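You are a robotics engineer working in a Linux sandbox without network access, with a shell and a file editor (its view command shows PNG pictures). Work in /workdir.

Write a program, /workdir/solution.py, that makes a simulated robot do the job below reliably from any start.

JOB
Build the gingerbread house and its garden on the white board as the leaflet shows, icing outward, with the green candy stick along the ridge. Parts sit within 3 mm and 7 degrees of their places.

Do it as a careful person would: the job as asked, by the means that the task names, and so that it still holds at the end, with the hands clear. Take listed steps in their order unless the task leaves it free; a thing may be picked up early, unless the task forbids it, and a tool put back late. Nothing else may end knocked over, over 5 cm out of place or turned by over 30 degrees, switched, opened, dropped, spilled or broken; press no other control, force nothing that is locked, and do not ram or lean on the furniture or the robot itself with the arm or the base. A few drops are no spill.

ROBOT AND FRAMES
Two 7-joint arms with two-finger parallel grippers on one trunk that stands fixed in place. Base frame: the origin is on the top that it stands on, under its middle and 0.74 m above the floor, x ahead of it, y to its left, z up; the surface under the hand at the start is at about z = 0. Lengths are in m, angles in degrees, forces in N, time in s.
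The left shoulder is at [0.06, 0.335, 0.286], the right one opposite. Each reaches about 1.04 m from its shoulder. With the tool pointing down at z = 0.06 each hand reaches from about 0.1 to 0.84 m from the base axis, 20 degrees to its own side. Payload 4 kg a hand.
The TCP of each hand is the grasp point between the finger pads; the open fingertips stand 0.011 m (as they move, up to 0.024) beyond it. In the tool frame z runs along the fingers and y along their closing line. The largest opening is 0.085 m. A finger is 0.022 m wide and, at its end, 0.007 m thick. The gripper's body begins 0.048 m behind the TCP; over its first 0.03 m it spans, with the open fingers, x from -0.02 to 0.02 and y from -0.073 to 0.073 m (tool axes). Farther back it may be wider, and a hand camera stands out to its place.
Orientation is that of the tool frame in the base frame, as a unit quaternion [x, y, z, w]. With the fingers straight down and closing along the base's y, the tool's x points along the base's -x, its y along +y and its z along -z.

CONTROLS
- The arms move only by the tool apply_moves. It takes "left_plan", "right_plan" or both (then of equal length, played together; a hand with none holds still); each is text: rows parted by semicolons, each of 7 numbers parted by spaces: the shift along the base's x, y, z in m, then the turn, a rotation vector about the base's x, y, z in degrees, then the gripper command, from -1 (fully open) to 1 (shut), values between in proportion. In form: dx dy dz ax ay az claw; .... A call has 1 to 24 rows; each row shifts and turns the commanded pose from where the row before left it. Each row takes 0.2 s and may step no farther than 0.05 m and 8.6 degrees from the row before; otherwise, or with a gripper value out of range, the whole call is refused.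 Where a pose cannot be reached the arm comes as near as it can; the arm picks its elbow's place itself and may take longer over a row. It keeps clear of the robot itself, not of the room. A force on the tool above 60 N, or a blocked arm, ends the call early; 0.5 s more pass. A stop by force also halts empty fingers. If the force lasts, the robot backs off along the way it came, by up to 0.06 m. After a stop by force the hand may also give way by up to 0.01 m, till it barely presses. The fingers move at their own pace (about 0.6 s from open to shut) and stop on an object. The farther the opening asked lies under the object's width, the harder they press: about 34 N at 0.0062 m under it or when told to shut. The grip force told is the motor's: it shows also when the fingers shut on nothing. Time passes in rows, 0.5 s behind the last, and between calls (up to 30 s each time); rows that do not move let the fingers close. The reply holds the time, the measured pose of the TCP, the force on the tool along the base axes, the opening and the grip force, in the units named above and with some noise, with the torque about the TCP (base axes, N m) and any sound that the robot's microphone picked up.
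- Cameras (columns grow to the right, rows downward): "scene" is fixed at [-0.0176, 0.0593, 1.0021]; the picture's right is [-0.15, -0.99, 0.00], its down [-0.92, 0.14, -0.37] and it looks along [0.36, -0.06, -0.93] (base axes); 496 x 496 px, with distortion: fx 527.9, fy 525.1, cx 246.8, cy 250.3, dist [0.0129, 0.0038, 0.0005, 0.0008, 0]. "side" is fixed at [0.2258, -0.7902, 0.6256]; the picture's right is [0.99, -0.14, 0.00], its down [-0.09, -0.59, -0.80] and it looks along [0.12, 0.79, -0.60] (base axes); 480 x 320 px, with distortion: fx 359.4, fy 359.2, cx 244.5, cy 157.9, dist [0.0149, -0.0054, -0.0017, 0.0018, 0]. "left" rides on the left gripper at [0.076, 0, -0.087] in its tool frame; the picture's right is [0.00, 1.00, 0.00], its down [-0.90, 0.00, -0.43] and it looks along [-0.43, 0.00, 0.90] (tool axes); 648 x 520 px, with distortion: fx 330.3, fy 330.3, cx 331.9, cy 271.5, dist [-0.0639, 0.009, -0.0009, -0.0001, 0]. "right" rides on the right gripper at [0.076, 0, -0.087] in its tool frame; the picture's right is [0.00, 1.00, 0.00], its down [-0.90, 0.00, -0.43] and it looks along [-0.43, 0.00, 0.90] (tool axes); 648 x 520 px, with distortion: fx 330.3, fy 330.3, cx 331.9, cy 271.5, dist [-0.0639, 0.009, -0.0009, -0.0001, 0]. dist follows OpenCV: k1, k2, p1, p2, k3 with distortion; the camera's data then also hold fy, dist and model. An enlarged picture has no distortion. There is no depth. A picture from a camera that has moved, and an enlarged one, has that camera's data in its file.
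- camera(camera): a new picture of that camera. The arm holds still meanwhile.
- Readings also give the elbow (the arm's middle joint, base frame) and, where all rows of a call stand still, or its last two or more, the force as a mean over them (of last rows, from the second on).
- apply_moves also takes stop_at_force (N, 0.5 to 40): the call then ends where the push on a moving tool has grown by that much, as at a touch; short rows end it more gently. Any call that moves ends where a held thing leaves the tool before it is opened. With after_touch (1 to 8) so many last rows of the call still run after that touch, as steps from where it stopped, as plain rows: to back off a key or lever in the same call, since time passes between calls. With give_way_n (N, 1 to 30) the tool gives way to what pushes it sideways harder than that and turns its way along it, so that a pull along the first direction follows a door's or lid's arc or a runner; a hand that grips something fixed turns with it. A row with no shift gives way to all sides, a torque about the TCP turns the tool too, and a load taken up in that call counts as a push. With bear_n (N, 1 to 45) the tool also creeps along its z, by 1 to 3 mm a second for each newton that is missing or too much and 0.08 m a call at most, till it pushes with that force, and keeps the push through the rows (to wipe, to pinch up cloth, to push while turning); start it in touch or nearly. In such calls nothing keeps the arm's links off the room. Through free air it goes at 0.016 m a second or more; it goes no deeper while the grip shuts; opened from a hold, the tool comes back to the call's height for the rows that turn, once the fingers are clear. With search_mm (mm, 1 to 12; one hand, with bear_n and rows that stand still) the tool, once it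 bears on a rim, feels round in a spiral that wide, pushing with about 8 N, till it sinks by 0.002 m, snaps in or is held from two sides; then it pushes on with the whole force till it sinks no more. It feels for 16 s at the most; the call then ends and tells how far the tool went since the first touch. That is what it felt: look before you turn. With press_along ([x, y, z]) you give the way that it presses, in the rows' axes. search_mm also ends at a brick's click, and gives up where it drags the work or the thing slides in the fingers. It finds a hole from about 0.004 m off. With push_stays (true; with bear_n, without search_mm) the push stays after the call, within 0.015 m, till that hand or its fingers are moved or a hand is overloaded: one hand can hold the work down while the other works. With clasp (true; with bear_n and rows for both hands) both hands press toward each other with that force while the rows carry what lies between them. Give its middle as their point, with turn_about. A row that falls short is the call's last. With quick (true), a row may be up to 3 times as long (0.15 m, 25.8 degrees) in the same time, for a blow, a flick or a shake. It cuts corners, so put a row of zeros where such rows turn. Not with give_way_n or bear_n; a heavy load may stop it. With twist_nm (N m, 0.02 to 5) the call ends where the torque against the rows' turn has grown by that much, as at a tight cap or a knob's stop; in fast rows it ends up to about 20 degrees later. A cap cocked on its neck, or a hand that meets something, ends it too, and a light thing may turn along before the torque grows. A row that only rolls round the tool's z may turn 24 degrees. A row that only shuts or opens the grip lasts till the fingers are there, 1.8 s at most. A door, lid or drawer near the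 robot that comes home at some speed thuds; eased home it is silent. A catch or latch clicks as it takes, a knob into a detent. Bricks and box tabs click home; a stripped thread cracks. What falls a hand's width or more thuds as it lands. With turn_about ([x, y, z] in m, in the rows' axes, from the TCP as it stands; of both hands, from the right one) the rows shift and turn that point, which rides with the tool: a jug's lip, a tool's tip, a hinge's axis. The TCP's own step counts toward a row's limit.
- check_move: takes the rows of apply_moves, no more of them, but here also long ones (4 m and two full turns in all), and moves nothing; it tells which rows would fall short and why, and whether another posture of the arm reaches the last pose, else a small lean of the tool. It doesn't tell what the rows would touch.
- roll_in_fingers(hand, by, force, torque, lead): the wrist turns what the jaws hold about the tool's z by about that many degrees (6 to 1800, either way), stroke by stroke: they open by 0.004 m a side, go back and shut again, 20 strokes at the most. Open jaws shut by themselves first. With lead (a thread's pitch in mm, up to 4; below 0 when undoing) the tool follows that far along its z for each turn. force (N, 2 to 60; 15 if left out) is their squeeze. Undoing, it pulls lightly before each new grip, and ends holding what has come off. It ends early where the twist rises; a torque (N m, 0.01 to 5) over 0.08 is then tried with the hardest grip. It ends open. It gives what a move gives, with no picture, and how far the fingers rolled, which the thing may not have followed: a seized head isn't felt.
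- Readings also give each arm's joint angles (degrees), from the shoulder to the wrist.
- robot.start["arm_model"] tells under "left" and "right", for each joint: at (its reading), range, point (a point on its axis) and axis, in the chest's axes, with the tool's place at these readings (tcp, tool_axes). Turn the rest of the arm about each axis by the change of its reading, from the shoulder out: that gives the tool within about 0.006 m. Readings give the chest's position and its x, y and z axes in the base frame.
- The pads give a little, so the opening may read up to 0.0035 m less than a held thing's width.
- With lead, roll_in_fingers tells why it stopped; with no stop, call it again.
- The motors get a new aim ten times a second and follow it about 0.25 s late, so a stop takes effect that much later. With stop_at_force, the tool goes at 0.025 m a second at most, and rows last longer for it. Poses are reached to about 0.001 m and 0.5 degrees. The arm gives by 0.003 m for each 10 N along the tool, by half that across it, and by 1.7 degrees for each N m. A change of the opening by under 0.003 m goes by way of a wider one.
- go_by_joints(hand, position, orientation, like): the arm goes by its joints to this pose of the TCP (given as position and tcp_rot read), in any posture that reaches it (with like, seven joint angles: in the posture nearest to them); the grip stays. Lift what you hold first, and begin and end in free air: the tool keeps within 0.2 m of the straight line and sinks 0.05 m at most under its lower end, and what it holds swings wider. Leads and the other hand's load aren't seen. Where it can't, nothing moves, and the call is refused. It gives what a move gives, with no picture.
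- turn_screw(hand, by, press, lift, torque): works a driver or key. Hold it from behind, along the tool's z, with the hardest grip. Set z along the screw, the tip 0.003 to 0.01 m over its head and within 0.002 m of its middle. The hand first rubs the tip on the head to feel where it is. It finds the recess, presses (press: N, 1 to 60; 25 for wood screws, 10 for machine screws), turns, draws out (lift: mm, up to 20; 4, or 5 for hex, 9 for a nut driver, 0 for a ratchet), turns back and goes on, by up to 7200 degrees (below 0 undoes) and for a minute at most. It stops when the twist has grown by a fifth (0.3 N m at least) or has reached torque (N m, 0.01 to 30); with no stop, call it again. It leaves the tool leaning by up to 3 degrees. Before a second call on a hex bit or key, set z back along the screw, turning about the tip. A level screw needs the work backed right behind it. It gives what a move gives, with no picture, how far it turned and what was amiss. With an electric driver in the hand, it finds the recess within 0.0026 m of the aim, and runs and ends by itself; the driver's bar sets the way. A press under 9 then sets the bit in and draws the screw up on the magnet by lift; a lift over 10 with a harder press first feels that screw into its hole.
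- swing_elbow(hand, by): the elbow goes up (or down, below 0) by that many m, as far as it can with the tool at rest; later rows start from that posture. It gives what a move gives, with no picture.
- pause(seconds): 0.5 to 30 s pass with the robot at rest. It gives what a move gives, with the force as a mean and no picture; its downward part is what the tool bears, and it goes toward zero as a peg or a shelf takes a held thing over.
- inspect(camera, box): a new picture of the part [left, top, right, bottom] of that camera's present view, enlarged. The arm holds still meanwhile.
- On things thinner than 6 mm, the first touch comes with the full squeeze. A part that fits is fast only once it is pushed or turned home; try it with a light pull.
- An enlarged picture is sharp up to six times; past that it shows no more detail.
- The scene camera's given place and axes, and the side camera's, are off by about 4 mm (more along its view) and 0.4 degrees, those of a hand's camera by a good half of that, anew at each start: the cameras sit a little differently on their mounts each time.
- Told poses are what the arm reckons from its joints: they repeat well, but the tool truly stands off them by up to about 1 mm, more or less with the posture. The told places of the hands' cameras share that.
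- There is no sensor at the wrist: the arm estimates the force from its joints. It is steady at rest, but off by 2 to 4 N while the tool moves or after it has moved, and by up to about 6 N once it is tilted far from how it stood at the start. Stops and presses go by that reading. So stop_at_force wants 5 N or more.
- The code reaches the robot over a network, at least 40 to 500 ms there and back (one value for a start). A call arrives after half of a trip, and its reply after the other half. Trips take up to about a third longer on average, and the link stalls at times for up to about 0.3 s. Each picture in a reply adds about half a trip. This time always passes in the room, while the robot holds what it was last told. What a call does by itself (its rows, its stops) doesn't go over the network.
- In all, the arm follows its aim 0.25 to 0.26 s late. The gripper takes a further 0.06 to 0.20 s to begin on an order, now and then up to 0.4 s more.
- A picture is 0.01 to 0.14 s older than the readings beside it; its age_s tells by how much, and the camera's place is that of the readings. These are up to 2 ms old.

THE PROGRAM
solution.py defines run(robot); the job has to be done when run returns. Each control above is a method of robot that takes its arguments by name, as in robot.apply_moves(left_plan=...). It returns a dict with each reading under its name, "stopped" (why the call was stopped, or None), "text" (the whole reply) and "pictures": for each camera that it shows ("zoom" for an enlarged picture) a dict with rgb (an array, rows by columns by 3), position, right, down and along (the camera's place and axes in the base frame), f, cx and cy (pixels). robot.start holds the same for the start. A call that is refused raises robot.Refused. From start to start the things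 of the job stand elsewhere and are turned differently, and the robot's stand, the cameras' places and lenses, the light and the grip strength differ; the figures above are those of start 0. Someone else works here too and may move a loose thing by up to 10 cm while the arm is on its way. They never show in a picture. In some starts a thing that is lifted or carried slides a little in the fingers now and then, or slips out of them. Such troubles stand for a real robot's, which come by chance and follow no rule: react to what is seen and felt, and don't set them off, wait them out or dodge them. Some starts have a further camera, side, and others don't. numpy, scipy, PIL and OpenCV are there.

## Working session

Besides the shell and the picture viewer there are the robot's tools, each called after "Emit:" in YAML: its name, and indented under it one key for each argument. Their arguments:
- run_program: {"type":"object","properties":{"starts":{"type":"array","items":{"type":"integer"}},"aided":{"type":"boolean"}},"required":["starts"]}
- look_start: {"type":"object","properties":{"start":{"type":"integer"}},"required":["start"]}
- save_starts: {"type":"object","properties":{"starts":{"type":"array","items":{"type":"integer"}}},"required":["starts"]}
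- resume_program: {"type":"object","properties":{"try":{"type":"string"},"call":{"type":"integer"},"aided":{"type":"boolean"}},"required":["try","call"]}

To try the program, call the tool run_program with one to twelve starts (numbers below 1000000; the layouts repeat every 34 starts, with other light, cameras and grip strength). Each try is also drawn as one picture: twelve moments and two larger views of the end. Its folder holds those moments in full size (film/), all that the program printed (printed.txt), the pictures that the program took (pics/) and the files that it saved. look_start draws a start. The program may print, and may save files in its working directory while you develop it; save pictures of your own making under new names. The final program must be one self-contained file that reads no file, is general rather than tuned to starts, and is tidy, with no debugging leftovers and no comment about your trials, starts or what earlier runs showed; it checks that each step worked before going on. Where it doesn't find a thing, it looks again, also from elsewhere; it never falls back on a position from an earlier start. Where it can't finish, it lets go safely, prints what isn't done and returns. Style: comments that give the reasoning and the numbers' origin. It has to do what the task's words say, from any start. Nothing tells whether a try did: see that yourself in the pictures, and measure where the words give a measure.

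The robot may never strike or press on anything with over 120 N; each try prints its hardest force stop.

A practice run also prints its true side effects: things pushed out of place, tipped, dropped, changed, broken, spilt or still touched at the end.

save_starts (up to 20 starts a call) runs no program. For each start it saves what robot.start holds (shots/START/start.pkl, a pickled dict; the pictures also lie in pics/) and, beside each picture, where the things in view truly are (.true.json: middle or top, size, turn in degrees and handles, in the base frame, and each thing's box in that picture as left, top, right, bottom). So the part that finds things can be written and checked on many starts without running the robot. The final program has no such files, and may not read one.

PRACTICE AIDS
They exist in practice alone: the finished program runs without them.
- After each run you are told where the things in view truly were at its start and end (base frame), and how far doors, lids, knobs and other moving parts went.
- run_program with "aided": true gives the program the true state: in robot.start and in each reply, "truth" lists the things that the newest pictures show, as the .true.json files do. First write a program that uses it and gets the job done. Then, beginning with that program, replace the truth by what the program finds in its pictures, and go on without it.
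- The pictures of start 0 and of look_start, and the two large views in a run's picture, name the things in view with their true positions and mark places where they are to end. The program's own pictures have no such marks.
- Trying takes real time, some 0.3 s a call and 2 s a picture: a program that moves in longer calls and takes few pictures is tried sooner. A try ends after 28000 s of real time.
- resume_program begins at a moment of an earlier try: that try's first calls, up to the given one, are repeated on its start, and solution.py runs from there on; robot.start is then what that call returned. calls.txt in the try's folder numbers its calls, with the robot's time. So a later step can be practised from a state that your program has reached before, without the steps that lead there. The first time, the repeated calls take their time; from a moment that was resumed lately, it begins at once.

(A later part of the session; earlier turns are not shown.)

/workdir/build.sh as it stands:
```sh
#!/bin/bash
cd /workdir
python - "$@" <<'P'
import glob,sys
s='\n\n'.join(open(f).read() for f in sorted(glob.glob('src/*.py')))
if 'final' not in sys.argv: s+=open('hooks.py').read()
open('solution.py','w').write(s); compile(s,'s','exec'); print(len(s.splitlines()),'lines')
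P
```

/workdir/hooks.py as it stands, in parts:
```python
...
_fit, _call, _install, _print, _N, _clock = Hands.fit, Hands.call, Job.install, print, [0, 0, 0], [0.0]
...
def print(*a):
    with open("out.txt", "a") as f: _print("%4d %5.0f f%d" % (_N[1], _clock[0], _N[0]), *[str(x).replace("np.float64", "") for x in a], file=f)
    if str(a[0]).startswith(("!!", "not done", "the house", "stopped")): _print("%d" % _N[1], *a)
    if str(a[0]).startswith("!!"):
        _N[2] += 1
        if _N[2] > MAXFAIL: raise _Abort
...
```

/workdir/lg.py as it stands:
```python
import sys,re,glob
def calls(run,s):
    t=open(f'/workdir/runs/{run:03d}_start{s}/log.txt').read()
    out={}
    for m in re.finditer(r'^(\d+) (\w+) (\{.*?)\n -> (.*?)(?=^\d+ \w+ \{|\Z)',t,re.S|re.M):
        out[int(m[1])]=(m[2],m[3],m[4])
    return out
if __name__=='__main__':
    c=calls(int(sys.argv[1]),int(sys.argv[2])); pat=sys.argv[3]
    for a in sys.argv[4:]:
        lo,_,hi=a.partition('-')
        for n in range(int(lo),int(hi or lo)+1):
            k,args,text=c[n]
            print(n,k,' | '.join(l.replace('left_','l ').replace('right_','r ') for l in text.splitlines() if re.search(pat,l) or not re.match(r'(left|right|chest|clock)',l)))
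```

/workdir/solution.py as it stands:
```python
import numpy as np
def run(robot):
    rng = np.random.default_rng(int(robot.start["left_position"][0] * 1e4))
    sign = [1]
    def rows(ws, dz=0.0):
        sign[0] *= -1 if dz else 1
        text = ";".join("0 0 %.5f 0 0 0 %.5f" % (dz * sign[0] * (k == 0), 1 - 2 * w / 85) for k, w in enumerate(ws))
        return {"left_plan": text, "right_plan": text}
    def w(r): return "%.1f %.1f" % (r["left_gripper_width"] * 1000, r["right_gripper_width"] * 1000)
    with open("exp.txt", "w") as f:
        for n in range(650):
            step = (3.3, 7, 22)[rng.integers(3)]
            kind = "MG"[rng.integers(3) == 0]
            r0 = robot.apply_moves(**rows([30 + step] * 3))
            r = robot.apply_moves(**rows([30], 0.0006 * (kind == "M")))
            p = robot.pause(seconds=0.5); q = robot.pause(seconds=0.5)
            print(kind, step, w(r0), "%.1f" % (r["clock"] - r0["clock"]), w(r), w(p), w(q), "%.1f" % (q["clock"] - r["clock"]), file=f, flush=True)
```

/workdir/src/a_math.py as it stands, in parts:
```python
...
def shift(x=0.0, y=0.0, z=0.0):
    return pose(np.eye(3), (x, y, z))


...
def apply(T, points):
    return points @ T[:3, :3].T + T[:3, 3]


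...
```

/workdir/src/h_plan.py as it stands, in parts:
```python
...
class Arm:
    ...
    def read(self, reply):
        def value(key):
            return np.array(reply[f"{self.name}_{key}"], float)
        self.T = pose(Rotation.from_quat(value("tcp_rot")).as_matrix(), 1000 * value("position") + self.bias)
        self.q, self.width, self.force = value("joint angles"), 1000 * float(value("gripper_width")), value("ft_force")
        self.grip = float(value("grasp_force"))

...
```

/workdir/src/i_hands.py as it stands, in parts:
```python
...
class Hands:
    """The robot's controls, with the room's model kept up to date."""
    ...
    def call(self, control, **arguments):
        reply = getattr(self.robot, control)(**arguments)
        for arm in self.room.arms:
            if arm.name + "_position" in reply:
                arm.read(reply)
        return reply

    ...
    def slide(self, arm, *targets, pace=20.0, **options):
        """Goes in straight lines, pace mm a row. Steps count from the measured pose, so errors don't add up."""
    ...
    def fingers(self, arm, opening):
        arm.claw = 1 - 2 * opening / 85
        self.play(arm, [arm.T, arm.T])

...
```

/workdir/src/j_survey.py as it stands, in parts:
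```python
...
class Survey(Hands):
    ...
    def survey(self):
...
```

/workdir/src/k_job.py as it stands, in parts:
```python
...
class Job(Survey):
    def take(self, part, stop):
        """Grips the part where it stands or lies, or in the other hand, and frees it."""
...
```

Emit:
run_program:
  starts: [104,110,111]

```text
start 104: the program crashed; ended at 0 s after 0 calls; force stops 0; side effects: none; picture: runs/034_start104/film.png
truly, at the start (base frame, m): slotted house board middle [0.287, 0.049, 0.01], turned 117.0 degrees; gingerbread side wall middle [0.192, 0.409, 0.047], turned -114.0 degrees; gingerbread door gable middle [0.275, 0.371, 0.064], turned -114.0 degrees; gingerbread roof middle [0.359, 0.333, 0.056], turned -114.0 degrees; gingerbread fence middle [0.241, -0.185, 0.034], turned -90.0 degrees; candy cane middle [0.272, -0.26, 0.044], turned 0.0 degrees; gingerbread side wall middle [0.233, 0.39, 0.047], turned -114.0 degrees; gingerbread window gable middle [0.317, 0.352, 0.064], turned -114.0 degrees; gingerbread roof middle [0.401, 0.314, 0.056], turned -114.0 degrees; gingerbread fence middle [0.287, -0.185, 0.034], turned -90.0 degrees; candy cane middle [0.332, -0.26, 0.044], turned 0.0 degrees; gingerbread door piece middle [0.195, -0.185, 0.04], turned -90.0 degrees; tabbed tree half middle [0.333, -0.185, 0.048], turned -90.0 degrees; pointed tree half middle [0.379, -0.185, 0.051], turned -90.0 degrees; lollipop middle [0.326, -0.35, 0.008], turned 145.0 degrees; candy stick middle [0.38, -0.26, 0.069], turned 0.0 degrees
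truly, at the end (base frame, m): slotted house board middle [0.287, 0.049, 0.01], turned 117.0 degrees; gingerbread side wall middle [0.192, 0.409, 0.047], turned -114.0 degrees; gingerbread door gable middle [0.275, 0.371, 0.064], turned -114.0 degrees; gingerbread roof middle [0.359, 0.333, 0.056], turned -114.0 degrees; gingerbread fence middle [0.241, -0.185, 0.034], turned -90.0 degrees; candy cane middle [0.272, -0.26, 0.044], turned 0.0 degrees; gingerbread side wall middle [0.233, 0.39, 0.047], turned -114.0 degrees; gingerbread window gable middle [0.317, 0.352, 0.064], turned -114.0 degrees; gingerbread roof middle [0.401, 0.314, 0.056], turned -114.0 degrees; gingerbread fence middle [0.287, -0.185, 0.034], turned -90.0 degrees; candy cane middle [0.332, -0.26, 0.044], turned 0.0 degrees; gingerbread door piece middle [0.195, -0.185, 0.04], turned -90.0 degrees; tabbed tree half middle [0.333, -0.185, 0.048], turned -90.0 degrees; pointed tree half middle [0.379, -0.185, 0.051], turned -90.0 degrees; lollipop middle [0.326, -0.35, 0.008], turned 145.0 degrees; candy stick middle [0.38, -0.26, 0.069], turned 0.0 degrees
Traceback (most recent call last):
  File "solution.py", line 13, in run
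    kind = "MG"[rng.integers(3) == 0]
           ~~~~^^^^^^^^^^^^^^^^^^^^^^
TypeError: string indices must be integers, not 'numpy.bool'

start 110: the program crashed; ended at 0 s after 0 calls; force stops 0; side effects: none; picture: runs/034_start110/film.png
truly, at the start (base frame, m): slotted house board middle [0.335, -0.043, 0.01], turned -11.0 degrees; gingerbread side wall middle [0.152, 0.221, 0.047], turned -81.0 degrees; gingerbread door gable middle [0.243, 0.236, 0.064], turned -81.0 degrees; gingerbread roof middle [0.334, 0.251, 0.056], turned -81.0 degrees; gingerbread fence middle [0.322, -0.301, 0.034], turned -73.0 degrees; candy cane middle [0.374, -0.363, 0.044], turned 17.0 degrees; gingerbread side wall middle [0.198, 0.228, 0.047], turned -81.0 degrees; gingerbread window gable middle [0.288, 0.243, 0.064], turned -81.0 degrees; gingerbread roof middle [0.379, 0.258, 0.056], turned -81.0 degrees; gingerbread fence middle [0.366, -0.287, 0.034], turned -73.0 degrees; candy cane middle [0.431, -0.346, 0.044], turned 17.0 degrees; gingerbread door piece middle [0.278, -0.314, 0.04], turned -73.0 degrees; tabbed tree half middle [0.41, -0.274, 0.048], turned -73.0 degrees; pointed tree half middle [0.454, -0.26, 0.051], turned -73.0 degrees; lollipop middle [0.044, -0.168, 0.008], turned -73.0 degrees; candy stick middle [0.477, -0.332, 0.069], turned 17.0 degrees
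truly, at the end (base frame, m): slotted house board middle [0.335, -0.043, 0.01], turned -11.0 degrees; gingerbread side wall middle [0.152, 0.221, 0.047], turned -81.0 degrees; gingerbread door gable middle [0.243, 0.236, 0.064], turned -81.0 degrees; gingerbread roof middle [0.334, 0.251, 0.056], turned -81.0 degrees; gingerbread fence middle [0.322, -0.301, 0.034], turned -73.0 degrees; candy cane middle [0.374, -0.363, 0.044], turned 17.0 degrees; gingerbread side wall middle [0.198, 0.228, 0.047], turned -81.0 degrees; gingerbread window gable middle [0.288, 0.243, 0.064], turned -81.0 degrees; gingerbread roof middle [0.379, 0.258, 0.056], turned -81.0 degrees; gingerbread fence middle [0.366, -0.287, 0.034], turned -73.0 degrees; candy cane middle [0.431, -0.346, 0.044], turned 17.0 degrees; gingerbread door piece middle [0.278, -0.314, 0.04], turned -73.0 degrees; tabbed tree half middle [0.41, -0.274, 0.048], turned -73.0 degrees; pointed tree half middle [0.454, -0.26, 0.051], turned -73.0 degrees; lollipop middle [0.044, -0.168, 0.008], turned -73.0 degrees; candy stick middle [0.477, -0.332, 0.069], turned 17.0 degrees
Traceback (most recent call last):
  File "solution.py", line 13, in run
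    kind = "MG"[rng.integers(3) == 0]
           ~~~~^^^^^^^^^^^^^^^^^^^^^^
TypeError: string indices must be integers, not 'numpy.bool'

start 111: the program crashed; ended at 0 s after 0 calls; force stops 0; side effects: none; picture: runs/034_start111/film.png
truly, at the start (base frame, m): slotted house board middle [0.357, 0.096, 0.01], turned -94.0 degrees; gingerbread side wall middle [0.187, 0.393, 0.047], turned -82.0 degrees; gingerbread door gable middle [0.278, 0.407, 0.064], turned -82.0 degrees; gingerbread roof middle [0.369, 0.42, 0.056], turned -82.0 degrees; gingerbread fence middle [0.181, -0.161, 0.034], turned -87.0 degrees; candy cane middle [0.216, -0.235, 0.044], turned 3.0 degrees; gingerbread side wall middle [0.233, 0.4, 0.047], turned -82.0 degrees; gingerbread window gable middle [0.324, 0.414, 0.064], turned -82.0 degrees; gingerbread roof middle [0.415, 0.427, 0.056], turned -82.0 degrees; gingerbread fence middle [0.227, -0.159, 0.034], turned -87.0 degrees; candy cane middle [0.275, -0.232, 0.044], turned 3.0 degrees; gingerbread door piece middle [0.135, -0.163, 0.04], turned -87.0 degrees; tabbed tree half middle [0.273, -0.157, 0.048], turned -87.0 degrees; pointed tree half middle [0.319, -0.155, 0.051], turned -87.0 degrees; lollipop middle [0.136, 0.015, 0.008], turned 6.0 degrees; candy stick middle [0.323, -0.23, 0.069], turned 3.0 degrees
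truly, at the end (base frame, m): slotted house board middle [0.357, 0.096, 0.01], turned -94.0 degrees; gingerbread side wall middle [0.187, 0.393, 0.047], turned -82.0 degrees; gingerbread door gable middle [0.278, 0.407, 0.064], turned -82.0 degrees; gingerbread roof middle [0.369, 0.42, 0.056], turned -82.0 degrees; gingerbread fence middle [0.181, -0.161, 0.034], turned -87.0 degrees; candy cane middle [0.216, -0.235, 0.044], turned 3.0 degrees; gingerbread side wall middle [0.233, 0.4, 0.047], turned -82.0 degrees; gingerbread window gable middle [0.324, 0.414, 0.064], turned -82.0 degrees; gingerbread roof middle [0.415, 0.427, 0.056], turned -82.0 degrees; gingerbread fence middle [0.227, -0.159, 0.034], turned -87.0 degrees; candy cane middle [0.275, -0.232, 0.044], turned 3.0 degrees; gingerbread door piece middle [0.135, -0.163, 0.04], turned -87.0 degrees; tabbed tree half middle [0.273, -0.157, 0.048], turned -87.0 degrees; pointed tree half middle [0.319, -0.155, 0.051], turned -87.0 degrees; lollipop middle [0.136, 0.015, 0.008], turned 6.0 degrees; candy stick middle [0.323, -0.23, 0.069], turned 3.0 degrees
Traceback (most recent call last):
  File "solution.py", line 13, in run
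    kind = "MG"[rng.integers(3) == 0]
           ~~~~^^^^^^^^^^^^^^^^^^^^^^
TypeError: string indices must be integers, not 'numpy.bool'
```

```bash
cd /workdir && sed -i 's/"MG"\[rng.integers(3) == 0\]/"MMG"[int(rng.integers(3))]/; s/range(650)/range(500)/' solution.py && python - <<'E'
import runpy,os
os.chdir('/tmp')
class R:
    start={"left_position":[0.4]}
    def apply_moves(s,**k): return dict(left_gripper_width=.03,right_gripper_width=.03,clock=1)
    pause=apply_moves
runpy.run_path('/workdir/solution.py')['run'](R()); print(open('/tmp/exp.txt').readline())
E
```

```text
M 22 30.0 30.0 0.0 30.0 30.0 30.0 30.0 30.0 30.0 0.0
```

Emit:
run_program:
  starts: [104,110]

```text
start 104: the program ran to its end; ended at 2832 s after 2000 calls; force stops 0; side effects: none; picture: runs/035_start104/film.png
truly, at the start (base frame, m): slotted house board middle [0.287, 0.049, 0.01], turned 117.0 degrees; gingerbread side wall middle [0.192, 0.409, 0.047], turned -114.0 degrees; gingerbread door gable middle [0.275, 0.371, 0.064], turned -114.0 degrees; gingerbread roof middle [0.359, 0.333, 0.056], turned -114.0 degrees; gingerbread fence middle [0.241, -0.185, 0.034], turned -90.0 degrees; candy cane middle [0.272, -0.26, 0.044], turned 0.0 degrees; gingerbread side wall middle [0.233, 0.39, 0.047], turned -114.0 degrees; gingerbread window gable middle [0.317, 0.352, 0.064], turned -114.0 degrees; gingerbread roof middle [0.401, 0.314, 0.056], turned -114.0 degrees; gingerbread fence middle [0.287, -0.185, 0.034], turned -90.0 degrees; candy cane middle [0.332, -0.26, 0.044], turned 0.0 degrees; gingerbread door piece middle [0.195, -0.185, 0.04], turned -90.0 degrees; tabbed tree half middle [0.333, -0.185, 0.048], turned -90.0 degrees; pointed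 tree half middle [0.379, -0.185, 0.051], turned -90.0 degrees; lollipop middle [0.326, -0.35, 0.008], turned 145.0 degrees; candy stick middle [0.38, -0.26, 0.069], turned 0.0 degrees
truly, at the end (base frame, m): slotted house board middle [0.287, 0.049, 0.01], turned 117.0 degrees; gingerbread side wall middle [0.192, 0.409, 0.047], turned -114.0 degrees; gingerbread door gable middle [0.275, 0.371, 0.064], turned -114.0 degrees; gingerbread roof middle [0.359, 0.333, 0.056], turned -114.0 degrees; gingerbread fence middle [0.241, -0.185, 0.034], turned -90.0 degrees; candy cane middle [0.272, -0.26, 0.044], turned 0.0 degrees; gingerbread side wall middle [0.233, 0.39, 0.047], turned -114.0 degrees; gingerbread window gable middle [0.317, 0.352, 0.064], turned -114.0 degrees; gingerbread roof middle [0.401, 0.314, 0.056], turned -114.0 degrees; gingerbread fence middle [0.287, -0.185, 0.034], turned -90.0 degrees; candy cane middle [0.332, -0.26, 0.044], turned 0.0 degrees; gingerbread door piece middle [0.195, -0.185, 0.04], turned -90.0 degrees; tabbed tree half middle [0.333, -0.185, 0.048], turned -90.0 degrees; pointed tree half middle [0.379, -0.185, 0.051], turned -90.0 degrees; lollipop middle [0.326, -0.35, 0.008], turned 145.0 degrees; candy stick middle [0.38, -0.26, 0.069], turned 0.0 degrees

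start 110: the program ran to its end; ended at 2301 s after 2000 calls; force stops 0; side effects: none; picture: runs/035_start110/film.png
truly, at the start (base frame, m): slotted house board middle [0.335, -0.043, 0.01], turned -11.0 degrees; gingerbread side wall middle [0.152, 0.221, 0.047], turned -81.0 degrees; gingerbread door gable middle [0.243, 0.236, 0.064], turned -81.0 degrees; gingerbread roof middle [0.334, 0.251, 0.056], turned -81.0 degrees; gingerbread fence middle [0.322, -0.301, 0.034], turned -73.0 degrees; candy cane middle [0.374, -0.363, 0.044], turned 17.0 degrees; gingerbread side wall middle [0.198, 0.228, 0.047], turned -81.0 degrees; gingerbread window gable middle [0.288, 0.243, 0.064], turned -81.0 degrees; gingerbread roof middle [0.379, 0.258, 0.056], turned -81.0 degrees; gingerbread fence middle [0.366, -0.287, 0.034], turned -73.0 degrees; candy cane middle [0.431, -0.346, 0.044], turned 17.0 degrees; gingerbread door piece middle [0.278, -0.314, 0.04], turned -73.0 degrees; tabbed tree half middle [0.41, -0.274, 0.048], turned -73.0 degrees; pointed tree half middle [0.454, -0.26, 0.051], turned -73.0 degrees; lollipop middle [0.044, -0.168, 0.008], turned -73.0 degrees; candy stick middle [0.477, -0.332, 0.069], turned 17.0 degrees
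truly, at the end (base frame, m): slotted house board middle [0.335, -0.043, 0.01], turned -11.0 degrees; gingerbread side wall middle [0.152, 0.221, 0.047], turned -81.0 degrees; gingerbread door gable middle [0.243, 0.236, 0.064], turned -81.0 degrees; gingerbread roof middle [0.334, 0.251, 0.056], turned -81.0 degrees; gingerbread fence middle [0.322, -0.301, 0.034], turned -73.0 degrees; candy cane middle [0.374, -0.363, 0.044], turned 17.0 degrees; gingerbread side wall middle [0.198, 0.228, 0.047], turned -81.0 degrees; gingerbread window gable middle [0.288, 0.243, 0.064], turned -81.0 degrees; gingerbread roof middle [0.379, 0.258, 0.056], turned -81.0 degrees; gingerbread fence middle [0.366, -0.287, 0.034], turned -73.0 degrees; candy cane middle [0.431, -0.346, 0.044], turned 17.0 degrees; gingerbread door piece middle [0.278, -0.314, 0.04], turned -73.0 degrees; tabbed tree half middle [0.41, -0.274, 0.048], turned -73.0 degrees; pointed tree half middle [0.454, -0.26, 0.051], turned -73.0 degrees; lollipop middle [0.044, -0.168, 0.008], turned -73.0 degrees; candy stick middle [0.477, -0.332, 0.069], turned 17.0 degrees
```

```bash
cd /workdir && ./build.sh && cat > t68.py <<'E'
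import numpy as np, collections
for s in (104,110):
    R=[l.split() for l in open(f'runs/035_start{s}/exp.txt')]
    print(s)
    for k in 'MG':
      for st in ('3.3','7','22'):
        A=np.array([[float(v) for v in r[2:]] for r in R if r[0]==k and r[1]==st])
        W=np.r_[A[:,[0,3,5,7]],A[:,[1,4,6,8]]]
        ev=W[:,1:].min(1)<29.4
        print('  ',k,st,len(W),'under',ev.sum(),'dur',np.percentile(A[:,2],[0,50,100]),'median',np.median(W,0), 'wide', (W[:,1:].max(1)>30+float(st)+1).sum())
        for w in W[ev][:6]: print('        ',w)
E
python t68.py
```

```text
2339 lines
104
   M 3.3 222 under 0 dur [1.  1.5 1.7] median [33.2 30.4 30.4 30.4] wide 0
   M 7 198 under 0 dur [1.1 1.2 1.7] median [37.2 30.4 30.4 30.4] wide 0
   M 22 224 under 0 dur [1.1 1.4 1.7] median [52.5 30.4 30.4 30.4] wide 0
   G 3.3 114 under 0 dur [1.4 1.5 1.6] median [33.2 30.4 30.4 30.4] wide 0
   G 7 110 under 0 dur [1.1 1.2 1.7] median [37.2 30.4 30.4 30.4] wide 0
   G 22 132 under 0 dur [1.2 1.4 1.8] median [52.5 30.4 30.4 30.4] wide 0
110
   M 3.3 244 under 0 dur [0.8 1.3 1.5] median [33.1 30.4 30.4 30.4] wide 0
   M 7 220 under 0 dur [0.9 1.  1.6] median [37.3 30.4 30.4 30.4] wide 0
   M 22 222 under 0 dur [0.9 1.2 1.5] median [52.4 30.4 30.4 30.4] wide 0
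   G 3.3 82 under 0 dur [0.8 1.2 1.5] median [33.1 30.4 30.4 30.4] wide 0
   G 7 132 under 0 dur [0.9 1.  1.4] median [37.3 30.4 30.4 30.4] wide 0
   G 22 100 under 0 dur [0.9 1.1 1.4] median [52.4 30.4 30.4 30.4] wide 0
```

```bash
cd /workdir && ./build.sh && cat >> solution.py <<'E'

def run(robot):
    global LIMIT
    LIMIT = 1e9
    job = Job(robot); job.survey(); room = job.room
    rng = np.random.default_rng(5)
    def experiment(self, arm, width, soft):
        W, h, T0 = width, arm.name, arm.T
        def rows(ws, dz=0.0):
            return {h + "_plan": ";".join("0 0 %.5f 0 0 0 %.5f" % (dz * (-1) ** k * (k < 2), 1 - 2 * w / 85) for k, w in enumerate(ws))}
        for n in range(230):
            kind = "F" if n < 150 else "B"
            asked, side = W - 2.2, rng.uniform(-1.5, 1.5)
            self.fingers(arm, 52)
            self.slide(arm, T0 @ shift(z=-4), T0 @ shift(y=side), pace=3)
            t0 = _clock[0]
            r = self.call("apply_moves", **(rows([asked]) if kind == "B" else rows([asked] * 4, 0.0006))); arm.claw = 1 - 2 * asked / 85
            p = self.call("pause", seconds=1.5)
            w, F = p[h + "_gripper_width"] * 1000, p[h + "_grasp_force"]
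            with open("exp.txt", "a") as f:
                _print(kind, "%.1f %.1f %.2f %.1f %.1f %.1f %.1f" % (asked, side, r["clock"] - t0, r[h + "_gripper_width"] * 1000, r[h + "_grasp_force"], w, F),
                       int(bool(r["stopped"])), int(bool(p["stopped"])), file=f)
            if F < 1.2 and w < asked + 0.7: W -= 0.7
            if W < 27: break
        raise _Abort
    Hands.grip = experiment
    door = next(p for p in room.parts if p.kind == "door")
    picks = room.picks(door, door.T, [g for g in GRASPS["door"] if g.width == 32 and apply(g.T, vec(0, 0, 24))[2] > 12], door.seat)
    try: job.take(door, min(picks, key=lambda s: s.cost + s.grasp.cost))
    except _Abort: pass
E
python -c "compile(open('solution.py').read(),'s','exec')"
```

```text
2339 lines
```

Emit:
run_program:
  starts: [104,110,102]

```text
start 104: the program ran to its end; ended at 1751 s after 959 calls; force stops 0; side effects: gh door broken; gh door is still touched; picture: runs/036_start104/film.png
truly, at the start (base frame, m): slotted house board middle [0.287, 0.049, 0.01], turned 117.0 degrees; gingerbread side wall middle [0.192, 0.409, 0.047], turned -114.0 degrees; gingerbread door gable middle [0.275, 0.371, 0.064], turned -114.0 degrees; gingerbread roof middle [0.359, 0.333, 0.056], turned -114.0 degrees; gingerbread fence middle [0.241, -0.185, 0.034], turned -90.0 degrees; candy cane middle [0.272, -0.26, 0.044], turned 0.0 degrees; gingerbread side wall middle [0.233, 0.39, 0.047], turned -114.0 degrees; gingerbread window gable middle [0.317, 0.352, 0.064], turned -114.0 degrees; gingerbread roof middle [0.401, 0.314, 0.056], turned -114.0 degrees; gingerbread fence middle [0.287, -0.185, 0.034], turned -90.0 degrees; candy cane middle [0.332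, -0.26, 0.044], turned 0.0 degrees; gingerbread door piece middle [0.195, -0.185, 0.04], turned -90.0 degrees; tabbed tree half middle [0.333, -0.185, 0.048], turned -90.0 degrees; pointed tree half middle [0.379, -0.185, 0.051], turned -90.0 degrees; lollipop middle [0.326, -0.35, 0.008], turned 145.0 degrees; candy stick middle [0.38, -0.26, 0.069], turned 0.0 degrees
truly, at the end (base frame, m): slotted house board middle [0.287, 0.049, 0.01], turned 117.0 degrees; gingerbread side wall middle [0.192, 0.409, 0.047], turned -114.0 degrees; gingerbread door gable middle [0.275, 0.371, 0.064], turned -114.0 degrees; gingerbread roof middle [0.359, 0.333, 0.056], turned -114.0 degrees; gingerbread fence middle [0.241, -0.186, 0.034], turned -90.0 degrees; candy cane middle [0.272, -0.261, 0.044], turned 0.0 degrees; gingerbread side wall middle [0.233, 0.39, 0.047], turned -114.0 degrees; gingerbread window gable middle [0.317, 0.352, 0.064], turned -114.0 degrees; gingerbread roof middle [0.401, 0.314, 0.056], turned -114.0 degrees; gingerbread fence middle [0.287, -0.185, 0.034], turned -90.0 degrees; candy cane middle [0.332, -0.26, 0.044], turned 0.0 degrees; gingerbread door piece middle [0.195, -0.185, 0.04], turned -90.0 degrees; tabbed tree half middle [0.333, -0.185, 0.048], turned -90.0 degrees; pointed tree half middle [0.379, -0.186, 0.051], turned -90.0 degrees; lollipop middle [0.326, -0.35, 0.008], turned 145.0 degrees; candy stick middle [0.38, -0.26, 0.069], turned 0.0 degrees

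start 110: the program ran to its end; ended at 1467 s after 957 calls; force stops 0; side effects: gh door broken; gh door is still touched; picture: runs/036_start110/film.png
truly, at the start (base frame, m): slotted house board middle [0.335, -0.043, 0.01], turned -11.0 degrees; gingerbread side wall middle [0.152, 0.221, 0.047], turned -81.0 degrees; gingerbread door gable middle [0.243, 0.236, 0.064], turned -81.0 degrees; gingerbread roof middle [0.334, 0.251, 0.056], turned -81.0 degrees; gingerbread fence middle [0.322, -0.301, 0.034], turned -73.0 degrees; candy cane middle [0.374, -0.363, 0.044], turned 17.0 degrees; gingerbread side wall middle [0.198, 0.228, 0.047], turned -81.0 degrees; gingerbread window gable middle [0.288, 0.243, 0.064], turned -81.0 degrees; gingerbread roof middle [0.379, 0.258, 0.056], turned -81.0 degrees; gingerbread fence middle [0.366, -0.287, 0.034], turned -73.0 degrees; candy cane middle [0.431, -0.346, 0.044], turned 17.0 degrees; gingerbread door piece middle [0.278, -0.314, 0.04], turned -73.0 degrees; tabbed tree half middle [0.41, -0.274, 0.048], turned -73.0 degrees; pointed tree half middle [0.454, -0.26, 0.051], turned -73.0 degrees; lollipop middle [0.044, -0.168, 0.008], turned -73.0 degrees; candy stick middle [0.477, -0.332, 0.069], turned 17.0 degrees
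truly, at the end (base frame, m): slotted house board middle [0.335, -0.043, 0.01], turned -11.0 degrees; gingerbread side wall middle [0.152, 0.221, 0.047], turned -81.0 degrees; gingerbread door gable middle [0.243, 0.236, 0.064], turned -81.0 degrees; gingerbread roof middle [0.334, 0.251, 0.056], turned -81.0 degrees; gingerbread fence middle [0.32, -0.3, 0.034], turned -73.0 degrees; candy cane middle [0.371, -0.362, 0.044], turned 19.0 degrees; gingerbread side wall middle [0.198, 0.228, 0.047], turned -81.0 degrees; gingerbread window gable middle [0.288, 0.243, 0.064], turned -81.0 degrees; gingerbread roof middle [0.379, 0.258, 0.056], turned -81.0 degrees; gingerbread fence middle [0.364, -0.287, 0.034], turned -73.0 degrees; candy cane middle [0.429, -0.345, 0.044], turned 19.0 degrees; gingerbread door piece middle [0.277, -0.314, 0.04], turned -73.0 degrees; tabbed tree half middle [0.408, -0.274, 0.048], turned -73.0 degrees; pointed tree half middle [0.452, -0.26, 0.051], turned -74.0 degrees; lollipop middle [0.044, -0.168, 0.008], turned -73.0 degrees; candy stick middle [0.474, -0.332, 0.069], turned 16.0 degrees

start 102: the program ran to its end; ended at 1601 s after 957 calls; force stops 0; side effects: gh door broken; gh door is still touched; picture: runs/036_start102/film.png
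truly, at the start (base frame, m): slotted house board middle [0.398, 0.039, 0.01], turned 89.0 degrees; gingerbread side wall middle [0.268, 0.268, 0.047], turned -89.0 degrees; gingerbread door gable middle [0.36, 0.269, 0.064], turned -89.0 degrees; gingerbread roof middle [0.452, 0.27, 0.056], turned -89.0 degrees; gingerbread fence middle [0.244, -0.178, 0.034], turned -99.0 degrees; candy cane middle [0.263, -0.257, 0.044], turned -9.0 degrees; gingerbread side wall middle [0.314, 0.268, 0.047], turned -89.0 degrees; gingerbread window gable middle [0.406, 0.27, 0.064], turned -89.0 degrees; gingerbread roof middle [0.498, 0.271, 0.056], turned -89.0 degrees; gingerbread fence middle [0.289, -0.185, 0.034], turned -99.0 degrees; candy cane middle [0.322, -0.266, 0.044], turned -9.0 degrees; gingerbread door piece middle [0.198, -0.171, 0.04], turned -99.0 degrees; tabbed tree half middle [0.335, -0.192, 0.048], turned -99.0 degrees; pointed tree half middle [0.38, -0.199, 0.051], turned -99.0 degrees; lollipop middle [0.347, -0.374, 0.008], turned -66.0 degrees; candy stick middle [0.369, -0.274, 0.069], turned -9.0 degrees
truly, at the end (base frame, m): slotted house board middle [0.398, 0.039, 0.01], turned 89.0 degrees; gingerbread side wall middle [0.268, 0.268, 0.047], turned -89.0 degrees; gingerbread door gable middle [0.36, 0.269, 0.064], turned -89.0 degrees; gingerbread roof middle [0.452, 0.27, 0.056], turned -89.0 degrees; gingerbread fence middle [0.244, -0.178, 0.034], turned -99.0 degrees; candy cane middle [0.263, -0.256, 0.044], turned -7.0 degrees; gingerbread side wall middle [0.314, 0.268, 0.047], turned -89.0 degrees; gingerbread window gable middle [0.406, 0.27, 0.064], turned -89.0 degrees; gingerbread roof middle [0.498, 0.271, 0.056],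 turned -89.0 degrees; gingerbread fence middle [0.289, -0.185, 0.034], turned -99.0 degrees; candy cane middle [0.322, -0.265, 0.044], turned -7.0 degrees; gingerbread door piece middle [0.199, -0.171, 0.04], turned -99.0 degrees; tabbed tree half middle [0.334, -0.193, 0.048], turned -99.0 degrees; pointed tree half middle [0.379, -0.2, 0.051], turned -99.0 degrees; lollipop middle [0.347, -0.374, 0.008], turned -66.0 degrees; candy stick middle [0.369, -0.274, 0.069], turned -9.0 degrees
```

```bash
cd /workdir && ./build.sh; for s in 104 110 102; do echo == $s; head -14 runs/036_start$s/exp.txt; echo ..; awk '{ if ($2!=a || $6>8 || $9=="1") print NR, $0; a=$2 }' runs/036_start$s/exp.txt | head -24; done
```

```text
2339 lines
== 104
F 29.8 0.9 2.40 30.0 0.3 30.0 0.8 1 0
F 29.1 0.9 2.00 29.6 1.3 29.6 1.7 0 0
F 29.1 0.0 1.90 30.0 1.2 30.0 0.7 0 0
F 29.1 -0.6 1.90 29.6 1.4 29.6 1.6 0 0
F 29.1 -1.3 2.10 29.2 0.2 29.2 0.1 1 0
F 28.4 -0.3 2.10 28.8 1.2 28.8 1.5 0 0
F 28.4 -0.3 2.00 28.8 0.4 28.8 1.0 0 0
F 27.7 -1.4 2.00 28.3 2.0 28.3 1.5 0 0
F 27.7 -1.4 2.40 28.3 3.1 28.3 2.9 0 0
F 27.7 1.5 2.10 28.3 2.5 28.3 2.7 0 0
F 27.7 0.5 1.80 28.8 1.1 28.8 0.7 0 0
F 27.7 -0.8 2.00 28.3 2.6 28.3 2.7 0 0
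F 27.7 -0.2 1.90 28.3 2.7 28.3 2.7 0 0
F 27.7 1.4 2.00 28.8 1.4 28.8 1.3 0 0
..
1 F 29.8 0.9 2.40 30.0 0.3 30.0 0.8 1 0
2 F 29.1 0.9 2.00 29.6 1.3 29.6 1.7 0 0
5 F 29.1 -1.3 2.10 29.2 0.2 29.2 0.1 1 0
6 F 28.4 -0.3 2.10 28.8 1.2 28.8 1.5 0 0
8 F 27.7 -1.4 2.00 28.3 2.0 28.3 1.5 0 0
17 F 27.7 -0.3 2.30 27.9 0.4 27.9 0.6 1 0
18 F 27.0 -0.0 2.00 27.9 2.1 27.9 1.7 0 0
20 F 27.0 -1.3 2.40 27.5 1.0 27.5 1.8 1 0
52 F 26.3 1.0 2.40 27.3 2.2 27.3 2.6 1 0
56 F 26.3 1.3 2.30 27.3 2.7 27.3 2.2 1 0
58 F 26.3 -0.8 2.20 26.9 1.8 26.9 1.6 1 0
68 F 26.3 -0.4 2.20 27.3 2.4 27.3 2.6 1 0
69 F 26.3 0.9 2.20 27.3 2.1 27.3 2.5 1 0
99 F 26.3 -0.3 2.20 26.9 0.9 27.3 0.6 1 0
101 F 26.3 1.1 2.20 26.9 2.2 26.9 2.4 1 0
102 F 26.3 1.0 2.10 26.9 1.6 26.9 1.8 1 0
109 F 26.3 1.1 2.30 26.9 0.6 27.3 0.5 1 0
114 F 25.6 -0.9 2.40 26.5 2.9 26.5 3.2 1 0
120 F 25.6 0.5 2.50 26.9 2.1 26.9 2.8 1 0
124 F 25.6 -0.3 2.30 26.5 2.9 26.5 3.4 1 0
126 F 25.6 0.7 2.10 26.5 2.3 26.5 2.6 1 0
131 F 25.6 -1.4 2.30 26.5 3.2 26.5 2.7 1 0
132 F 25.6 -1.1 2.20 27.3 1.6 26.9 3.1 1 0
135 F 25.6 -1.4 2.20 26.9 3.2 26.9 2.1 1 0
== 110
F 29.8 0.9 2.00 29.9 0.2 29.9 0.1 1 0
F 29.1 0.9 1.70 29.7 0.8 29.7 1.8 0 0
F 29.1 0.0 1.70 29.7 0.9 29.9 1.4 0 0
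F 29.1 -0.6 1.60 29.7 2.2 29.7 1.7 0 0
F 29.1 -1.3 1.70 29.7 1.3 29.7 1.1 0 0
F 28.4 -0.3 2.10 28.8 0.0 28.8 0.0 1 0
F 27.7 -0.3 1.60 28.3 1.5 28.3 1.7 0 0
F 27.7 -1.4 2.00 28.3 2.7 28.3 2.9 0 0
F 27.7 -1.4 1.60 28.3 1.4 28.3 0.6 0 0
F 27.0 1.5 1.60 28.1 5.0 28.1 5.7 0 0
F 27.0 0.5 2.00 27.6 2.9 27.6 3.0 1 0
F 27.0 -0.8 1.50 28.1 1.0 28.1 1.4 0 0
F 27.0 -0.2 1.70 28.1 2.5 28.1 2.4 0 0
F 27.0 1.4 2.20 27.6 2.0 27.6 2.5 1 0
..
1 F 29.8 0.9 2.00 29.9 0.2 29.9 0.1 1 0
2 F 29.1 0.9 1.70 29.7 0.8 29.7 1.8 0 0
6 F 28.4 -0.3 2.10 28.8 0.0 28.8 0.0 1 0
7 F 27.7 -0.3 1.60 28.3 1.5 28.3 1.7 0 0
10 F 27.0 1.5 1.60 28.1 5.0 28.1 5.7 0 0
11 F 27.0 0.5 2.00 27.6 2.9 27.6 3.0 1 0
14 F 27.0 1.4 2.20 27.6 2.0 27.6 2.5 1 0
17 F 27.0 -0.3 2.00 27.6 2.3 27.6 2.5 1 0
27 F 26.3 -0.8 2.00 27.6 1.9 27.6 2.9 1 0
== 102
F 29.8 0.9 2.30 31.8 0.0 30.3 0.7 1 0
F 29.1 0.9 1.70 29.2 0.8 29.2 0.3 0 0
F 28.4 0.0 1.90 28.9 1.1 28.9 2.2 0 0
F 28.4 -0.6 1.80 28.9 1.0 28.9 0.4 0 0
F 27.7 -1.3 1.70 28.9 2.8 28.9 2.4 0 0
F 27.7 -0.3 1.70 28.5 3.6 28.5 3.3 0 0
F 27.7 -0.3 2.20 28.1 0.7 28.1 0.0 1 0
F 27.0 -1.4 1.90 27.8 1.8 27.8 1.7 0 0
F 27.0 -1.4 1.90 27.8 0.5 27.8 1.0 0 0
F 27.0 1.5 1.90 27.8 2.8 27.8 2.9 0 0
F 27.0 0.5 1.90 27.8 1.3 27.8 1.4 0 0
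F 27.0 -0.8 1.70 27.8 3.4 27.8 3.1 0 0
F 27.0 -0.2 1.70 27.8 1.2 27.8 1.4 0 0
F 27.0 1.4 2.00 27.8 2.3 27.8 3.2 0 0
..
1 F 29.8 0.9 2.30 31.8 0.0 30.3 0.7 1 0
2 F 29.1 0.9 1.70 29.2 0.8 29.2 0.3 0 0
3 F 28.4 0.0 1.90 28.9 1.1 28.9 2.2 0 0
5 F 27.7 -1.3 1.70 28.9 2.8 28.9 2.4 0 0
7 F 27.7 -0.3 2.20 28.1 0.7 28.1 0.0 1 0
8 F 27.0 -1.4 1.90 27.8 1.8 27.8 1.7 0 0
```

```bash
cd /workdir && cat > t68.py <<'E'
import numpy as np, collections
for s in (104,110,102):
    R=[l.split() for l in open(f'runs/036_start{s}/exp.txt')]
    for k in 'FB':
        A=np.array([[float(v) for v in r[1:]] for r in R if r[0]==k])
        if not len(A): continue
        ev=(A[:,7]>0)|(A[:,4]>8)
        print(s,k,len(A),ev.sum(),'by side',[(int(ev[m].sum()),int(m.sum())) for lo in (-1.5,-1,-.5,0,.5,1) for m in [(A[:,1]>=lo)&(A[:,1]<lo+.5001)]], 'dur',dict(sorted(collections.Counter(A[:,2].round(1).tolist()).items())))
E
python t68.py; for r in 029 030 031; do for d in runs/${r}_start*; do echo $d $(grep -E " grip (32|56) " $d/out.txt | awk '{printf "%s:%s>%s/%s ", $1,$6,$7,$8}' | cut -c1-260); done; done; python lg.py 36 104 'clock|left_gripper|left_grasp' 36-44 | cut -c1-300; grep -h -i "latenc\|trip\|network" runs/036_start104/printed.txt | head -3
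```

```text
104 F 150 25 by side [(5, 23), (4, 29), (6, 39), (1, 24), (7, 34), (6, 30)] dur {1.8: 27, 1.9: 14, 2.0: 64, 2.1: 20, 2.2: 11, 2.3: 5, 2.4: 6, 2.5: 1, 2.6: 2}
104 B 80 17 by side [(2, 13), (8, 18), (7, 19), (4, 21), (1, 11), (0, 13)] dur {1.2: 17, 1.3: 6, 1.4: 33, 1.5: 9, 1.6: 2, 2.2: 5, 2.3: 7, 2.4: 1}
110 F 150 6 by side [(0, 23), (1, 29), (2, 39), (1, 24), (2, 34), (1, 30)] dur {1.5: 7, 1.6: 41, 1.7: 52, 1.8: 39, 1.9: 1, 2.0: 8, 2.1: 1, 2.2: 1}
110 B 80 0 by side [(0, 13), (0, 18), (0, 19), (0, 21), (0, 11), (0, 13)] dur {0.9: 6, 1.0: 18, 1.1: 39, 1.2: 15, 1.3: 1, 1.6: 1}
102 F 150 2 by side [(0, 23), (0, 29), (1, 39), (0, 24), (1, 34), (0, 30)] dur {1.6: 6, 1.7: 34, 1.8: 33, 1.9: 68, 2.0: 4, 2.1: 2, 2.2: 1, 2.3: 1, 2.7: 1}
102 B 80 0 by side [(0, 13), (0, 18), (0, 19), (0, 21), (0, 11), (0, 13)] dur {1.0: 2, 1.1: 16, 1.2: 9, 1.3: 46, 1.4: 3, 1.5: 3, 1.7: 1}
runs/029_start100 147:30.7>6.5/ 189:30.7>10.4/
runs/029_start101 123:30.8>6.2/
runs/029_start102 119:30.7>4.7/ 121:30.7>6.8/
runs/029_start103 165:31.2>4.4/ 167:30.8>6.4/ 200:31.2>4.6/ 202:30.8>6.6/
runs/029_start104 132:30.9>6.6/
runs/029_start105 138:30.4>13.1/
runs/029_start106 125:32.8>1.3/ 127:28.8>0.2/ 129:28.4>2.0/ 131:28.1>0.5/
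runs/029_start107 158:30.7>5.8/
runs/030_start102 125:30.6>31.4/1.6 127:30.4>31.1/3.3
runs/030_start108 159:30.6>31.6/1.5 161:30.4>31.6/1.8 163:30.2>31.6/2.2 165:30.0>31.6/1.9 167:29.8>30.8/7.3
runs/030_start109 186:30.6>44.4/0.2 188:30.4>31.1/2.0 190:30.2>31.1/2.3
runs/030_start110 129:30.6>31.3/3.1 149:30.6>29.2/26.8
runs/030_start111 142:30.6>31.7/2.0 144:30.4>31.7/1.6 146:30.2>31.2/1.3 148:30.0>31.2/2.1 150:29.8>31.2/1.7 152:29.6>31.2/2.7 192:30.6>30.1/20.6
runs/030_start112 127:30.6>31.3/2.0 129:30.4>31.3/3.1 285:54.6>55.2/1.7 287:54.4>55.2/1.7 289:54.2>54.9/2.4
runs/030_start113 155:30.6>31.6/1.7 157:30.4>31.6/1.9 159:30.2>30.8/7.6
runs/030_start114 153:30.6>31.6/1.5 155:30.4>31.6/1.9 157:30.2>31.6/2.3 189:30.6>31.6/1.7 191:30.4>31.6/2.2 193:30.2>31.3/2.5
runs/030_start115 151:30.6>31.2/2.6 287:54.6>55.1/2.1 289:54.4>54.0/5.3
runs/030_start116 149:30.6>31.5/1.5 151:30.4>31.2/2.4 180:30.6>31.2/3.2 228:30.6>30.7/0.1 230:30.4>30.7/0.1 232:30.2>30.5/1.4 234:30.0>30.7/0.5 236:29.8>30.5/1.9 238:29.6>30.5/2.6
runs/031_start102
runs/031_start110
runs/031_start111
runs/031_start114
36 apply_moves clock: 98.5 | l gripper_width: 0.0525 | l grasp_force: 0.0
37 camera taken
38 apply_moves clock: 103.0 | l gripper_width: 0.0525 | l grasp_force: 0.0
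39 apply_moves clock: 104.5 | l gripper_width: 0.0525 | l grasp_force: 0.1
40 apply_moves clock: 105.5 | l gripper_width: 0.0525 | l grasp_force: 0.1
41 apply_moves clock: 107.1 | l gripper_width: 0.0525 | l grasp_force: 0.1
42 apply_moves clock: 109.5 | l gripper_width: 0.03 | l grasp_force: 0.3 | stopped in row 4 (left hand): the held thing left the tool; the commanded pose is now the measured one
43 pause clock: 111.8 | l gripper_width: 0.03 | l grasp_force: 0.8
44 apply_moves clock: 113.2 | l gripper_width: 0.0521 | l grasp_force: 0.1
```

```bash
cd /workdir && awk '$1>=385' runs/032_start128/out.txt | cut -c1-200 | head -70; cat runs/032_start128/printed.txt | tail -5
```

```text
 385   710 f139   line [0 0 0] [-0.7 -0.6  0.1]
 387   712 f139  in 1.3 [ 0.5  0.5 -1.2 -0.1  0.1  0.4]
 387   712 f140  held 0.98 87 0.9 3.5 False
 390   716 f141   refit board 1.0 653 [-0.1  0.3  0.1 -0.  -0.  -0. ]
 390   716 f142   refit cane 0.92 109 [ 0.1  0.  -0.   0.3  2.4 -0.6]
 390   716 f142  verify 1 [ 1.8 -0.3 -0.5  0.3  2.4 -0.6]
 390   716 f142  verify 1 [ 1.8 -0.3 -0.5  0.3  2.4 -0.6]
 390   716 f142 plan lollipop 6.1 [('leave', 'left', 'the table'), ('take', 'right', 'the table'), ('leave', 'right', 'lollipop')] 26 [-0.87  0.    0.5 ] [-4.  0. 69.]
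 398   746 f143   refit lollipop 0.97 218 [ 2.1 -3.9 -2.7 -0.3 -0.2 -0. ]
 400   751 f143  at [-0.3  0.  -0.2 -0.1 -0.2 -0. ]
 401   752 f143  grip 26 20 24.4 16.1
 407   763 f144   fingers [  0.92 159.45]
 407   763 f145   refit lollipop 0.96 300 [ 0.4  1.5  2.2  2.2 -1.5  0.4]
 407   763 f146   refit lollipop 0.97 296 [ 0.   0.   0.   0.9 -0.  -0.3]
 407   763 f147   refit lollipop 0.96 297 [-0.1  0.  -0.1  0.3  0.2 -0.1]
 407   763 f147  measured [-0.1  0.4  1.2  3.3 -1.4 -0. ]
 407   763 f147 plan lollipop 3.3 [('leave', 'left', 'the table'), ('take', 'right', 'the table'), ('leave', 'right', 'lollipop')] 24.400000000000002 [-0.88 -0.06  0.47] [-4. -1. 68.]
 410   772 f148  held 0.94 158 1.2 0.7 False
 413   776 f148   line [0 0 0] [0.4 0.2 1. ]
 415   777 f148  in -0.3 [ 0.8 -0.6  0.6 -0.3  0.1  0. ]
 415   777 f149  held 0.96 151 1.3 1.9 False
 426   806 f150   refit lollipop 0.96 485 [-0.3  1.7 -1.5 -0.1  6.  -2.5]
 426   806 f150  verify 2 [-1.4  1.8 -1.4 -0.1  6.  -2.5]
 426   806 f150 plan lollipop 2.3 [('leave', 'right', 'lollipop')] 5 [-0.87  0.   -0.5 ] [-2.  0. 37.]
 430   813 f151   refit lollipop 0.97 188 [ 0.8  1.7 -0.6  0.2 -0.1 -0.2]
 432   818 f151  at [-0.2  0.1 -0.3 -0.1  0.2  0. ]
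 433   819 f151  grip 5 0 4.1 30.3
 438   826 f152   fingers [  0.88 201.32]
 438   826 f153   refit lollipop 0.78 293 [ 0.4 -0.1 -2.6  0.  -0.8  0. ]
 438   826 f154   refit lollipop 0.78 293 [ 0.  -0.1 -0.1  0.  -0.   0. ]
 438   826 f155   refit lollipop 0.75 288 [ 0.1 -0.  -0.1  0.   0.1  0. ]
 438   826 f155  measured [ 0.7 -0.1 -2.3  0.  -0.7  0.1]
 438   826 f155 plan lollipop 0.7 [('leave', 'right', 'lollipop')] 4.1000000000000005 [-0.87  0.   -0.49] [-4.  0. 35.]
 441   831 f156   refit board 1.0 178 [-0.1 -1.6 -1.9 -0.1  0.3  0.2]
 441   831 f157   refit board 1.0 159 [-0.5 -0.3 -0.1 -0.  -0.  -0. ]
 441   831 f158  held 0.48 99 0.9 0.7 True
 441   831 f158 !! lollipop: it has slid in the fingers
 445   836 f159   fingers [  1.   203.53]
 445   836 f160   refit lollipop 0.79 291 [-0.3  0.  -0.1  0.  -0.3  0. ]
 445   836 f161   refit lollipop 0.79 291 [-0.  0.  0.  0. -0.  0.]
 445   836 f162   refit lollipop 0.79 289 [-0.1 -0.  -0.1  0.  -0.1  0. ]
 445   836 f162  measured [-0.2  0.1  0.2  0.  -0.5  0.1]
 445   836 f162 plan lollipop 0.7 [('leave', 'right', 'lollipop')] 4.1000000000000005 [-0.88  0.   -0.48] [-3.  0. 35.]
 448   840 f163   refit board 1.0 169 [ 0.4  0.3  0.2 -0.1  0.3  0.1]
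 448   840 f164   refit board 1.0 168 [-0.4 -0.1 -0.1 -0.   0.  -0.1]
 448   840 f165  held 0.5 99 1.1 3.2 False
 453   847 f165   line [0 0 0] [ 0.1 -0.1 -0.8]
 455   850 f165  in 1.7 [ 0.3  0.1 -1.7  0.1 -0.  -0.1]
 455   850 f166  held 0.44 105 0.9 0.8 False
 458   853 f167   refit board 0.99 232 [0.5 0.5 0.6 0.1 0.1 0.1]
 458   853 f168   refit lollipop 0.67 100 [ 0.   0.1 -0.  -2.   1.   0. ]
 465   872 f169   refit board 1.0 345 [-0.9 -0.6  2.2  0.1 -0.  -0.3]
 465   872 f170   refit lollipop 0.68 262 [ 1.9  1.1  1.8 -1.8  0.9  0.9]
 465   872 f171   refit lollipop 0.68 265 [ 1.8  1.1 -8.1 -1.8  0.9  1.1]
 465   872 f172   refit lollipop 0.29 325 [ 1.8  2.  -6.5  0.2  5.   1. ]
 469   884 f173   refit board 1.0 537 [ 1.2 -1.1  2.3 -0.1 -0.3 -0.1]
 469   884 f174   refit lollipop 0.71 383 [ 0.1  1.   1.9 -1.9  2.4  0.6]
 469   884 f175   refit lollipop 0.73 382 [ 0.6 -0.1 -7.7 -4.4  0.1 -0.5]
 469   884 f176   refit lollipop 0.33 447 [ 3.3  3.  -2.4  0.9 -5.3  0.4]
 469   884 f176  verify 3 [ 0.7  3.   2.1 -4.4  0.1 -0.5]
 472   890 f177   refit board 1.0 640 [ 0.1 -1.2  1.5 -0.2 -0.1 -0. ]
 472   890 f178 review [('wall', (1.0), 39), ('wall', (1.0), 48), ('door g', (1.0), 26), ('window', (0.0), 0), ('roof', (0.96), 371), ('roof', (0.93), 169), ('door', (0.95), 263), ('fence', (0.86), 15
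 475   895 f179   refit board 1.0 546 [ 0.9  0.7  0.7  0.  -0.1 -0.1]
 475   895 f180 review [('wall', (1.0), 56), ('wall', (1.0), 25), ('door g', (1.0), 17), ('window', (1.0), 38), ('roof', (0.92), 168), ('roof', (1.0), 318), ('door', (0.96), 242), ('fence', (0.88), 19
 475   895 f181   refit board 1.0 640 [-0.8 -0.7 -0.7 -0.   0.2  0.1]
 475   895 f182   refit lollipop 0.6 137 [ 0.1 -0.1 -0.  -1.6 -0.8  0.1]
 479   904 f183   refit board 1.0 220 [-1.1  0.4 -0.4  0.3  0.1 -0.1]
 479   904 f184   refit lollipop 0.77 261 [-1.9  0.7 -1.3  2.5  3.3 -0.1]
 479   904 f185   refit lollipop 0.78 260 [ -1.8   0.7 -11.2   2.4   3.3   0.4]
 479   904 f186   refit lollipop 0.17 368 [-0.9  2.4  1.   2.6  9.5 -0.7]
441 !! lollipop: it has slid in the fingers
486 the house and its garden are built
```

```bash
cd /workdir && awk '$1>=375' runs/032_start107/out.txt | cut -c1-200 | head -50
```

```text
 378   763 f143   line [0 0 0] [ 0.2 -0.1  0.2]
 380   766 f143  in 1.4 [-0.3 -0.4 -1.4  0.1  0.3  0.2]
 380   766 f144  held 0.89 160 0.3 6.4 False
 383   770 f145   refit board 1.0 616 [ 0.1 -0.   0.  -0.   0.1  0. ]
 383   770 f146   refit cane 0.89 190 [ 0.3 -0.  -0.  -0.3  2.7 -2.5]
 383   770 f146  verify 1 [ 2.2 -0.4 -0.6 -0.3  2.7 -2.5]
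 383   770 f146  verify 1 [ 2.2 -0.4 -0.6 -0.3  2.7 -2.5]
 389   785 f146 over board 0.93 0.95 [4. 1.]
 389   785 f146 over large rack 1.0 1.0 [8. 1.]
 389   785 f146 over small rack 1.0 1.0 [4. 1.]
 389   785 f146 over leaflet 1.0 1.0 [2. 0.]
 403   815 f147 lollipop [ 108. -409.   13.] 0.3 [0.78 0.6  0.15] [-0.7 -0.3 -0.5 -0.3  0.1  1.7] [  1.   226.59]
 403   815 f147 plan lollipop 4.7 [('leave', 'right', 'lollipop')] 26 [-0.5  -0.5  -0.71] [-2. -2. 63.]
 407   829 f148   refit lollipop 0.99 233 [ 0.   0.6 -1.9 -0.5  0.6  0.3]
 409   835 f148  at [-3.4 -0.1 -3.   0.4  0.1  0.1]
 410   837 f148 !! lollipop: the fingers didn't get there: stopped in row 3 (right hand): the force on the tool changed by as much as was asked; the commanded pose now lies on the row's line, as far a
 416   847 f148 over board 0.93 0.94 [4. 1.]
 416   847 f148 over large rack 1.0 1.0 [8. 1.]
 416   847 f148 over small rack 1.0 1.0 [4. 1.]
 416   847 f148 over leaflet 1.0 1.0 [2. 0.]
 416   847 f148 !! lollipop: no arm can take it to its place
 416   847 f148 not done: lollipop
 416   847 f148 real 1401 cpu 90
```

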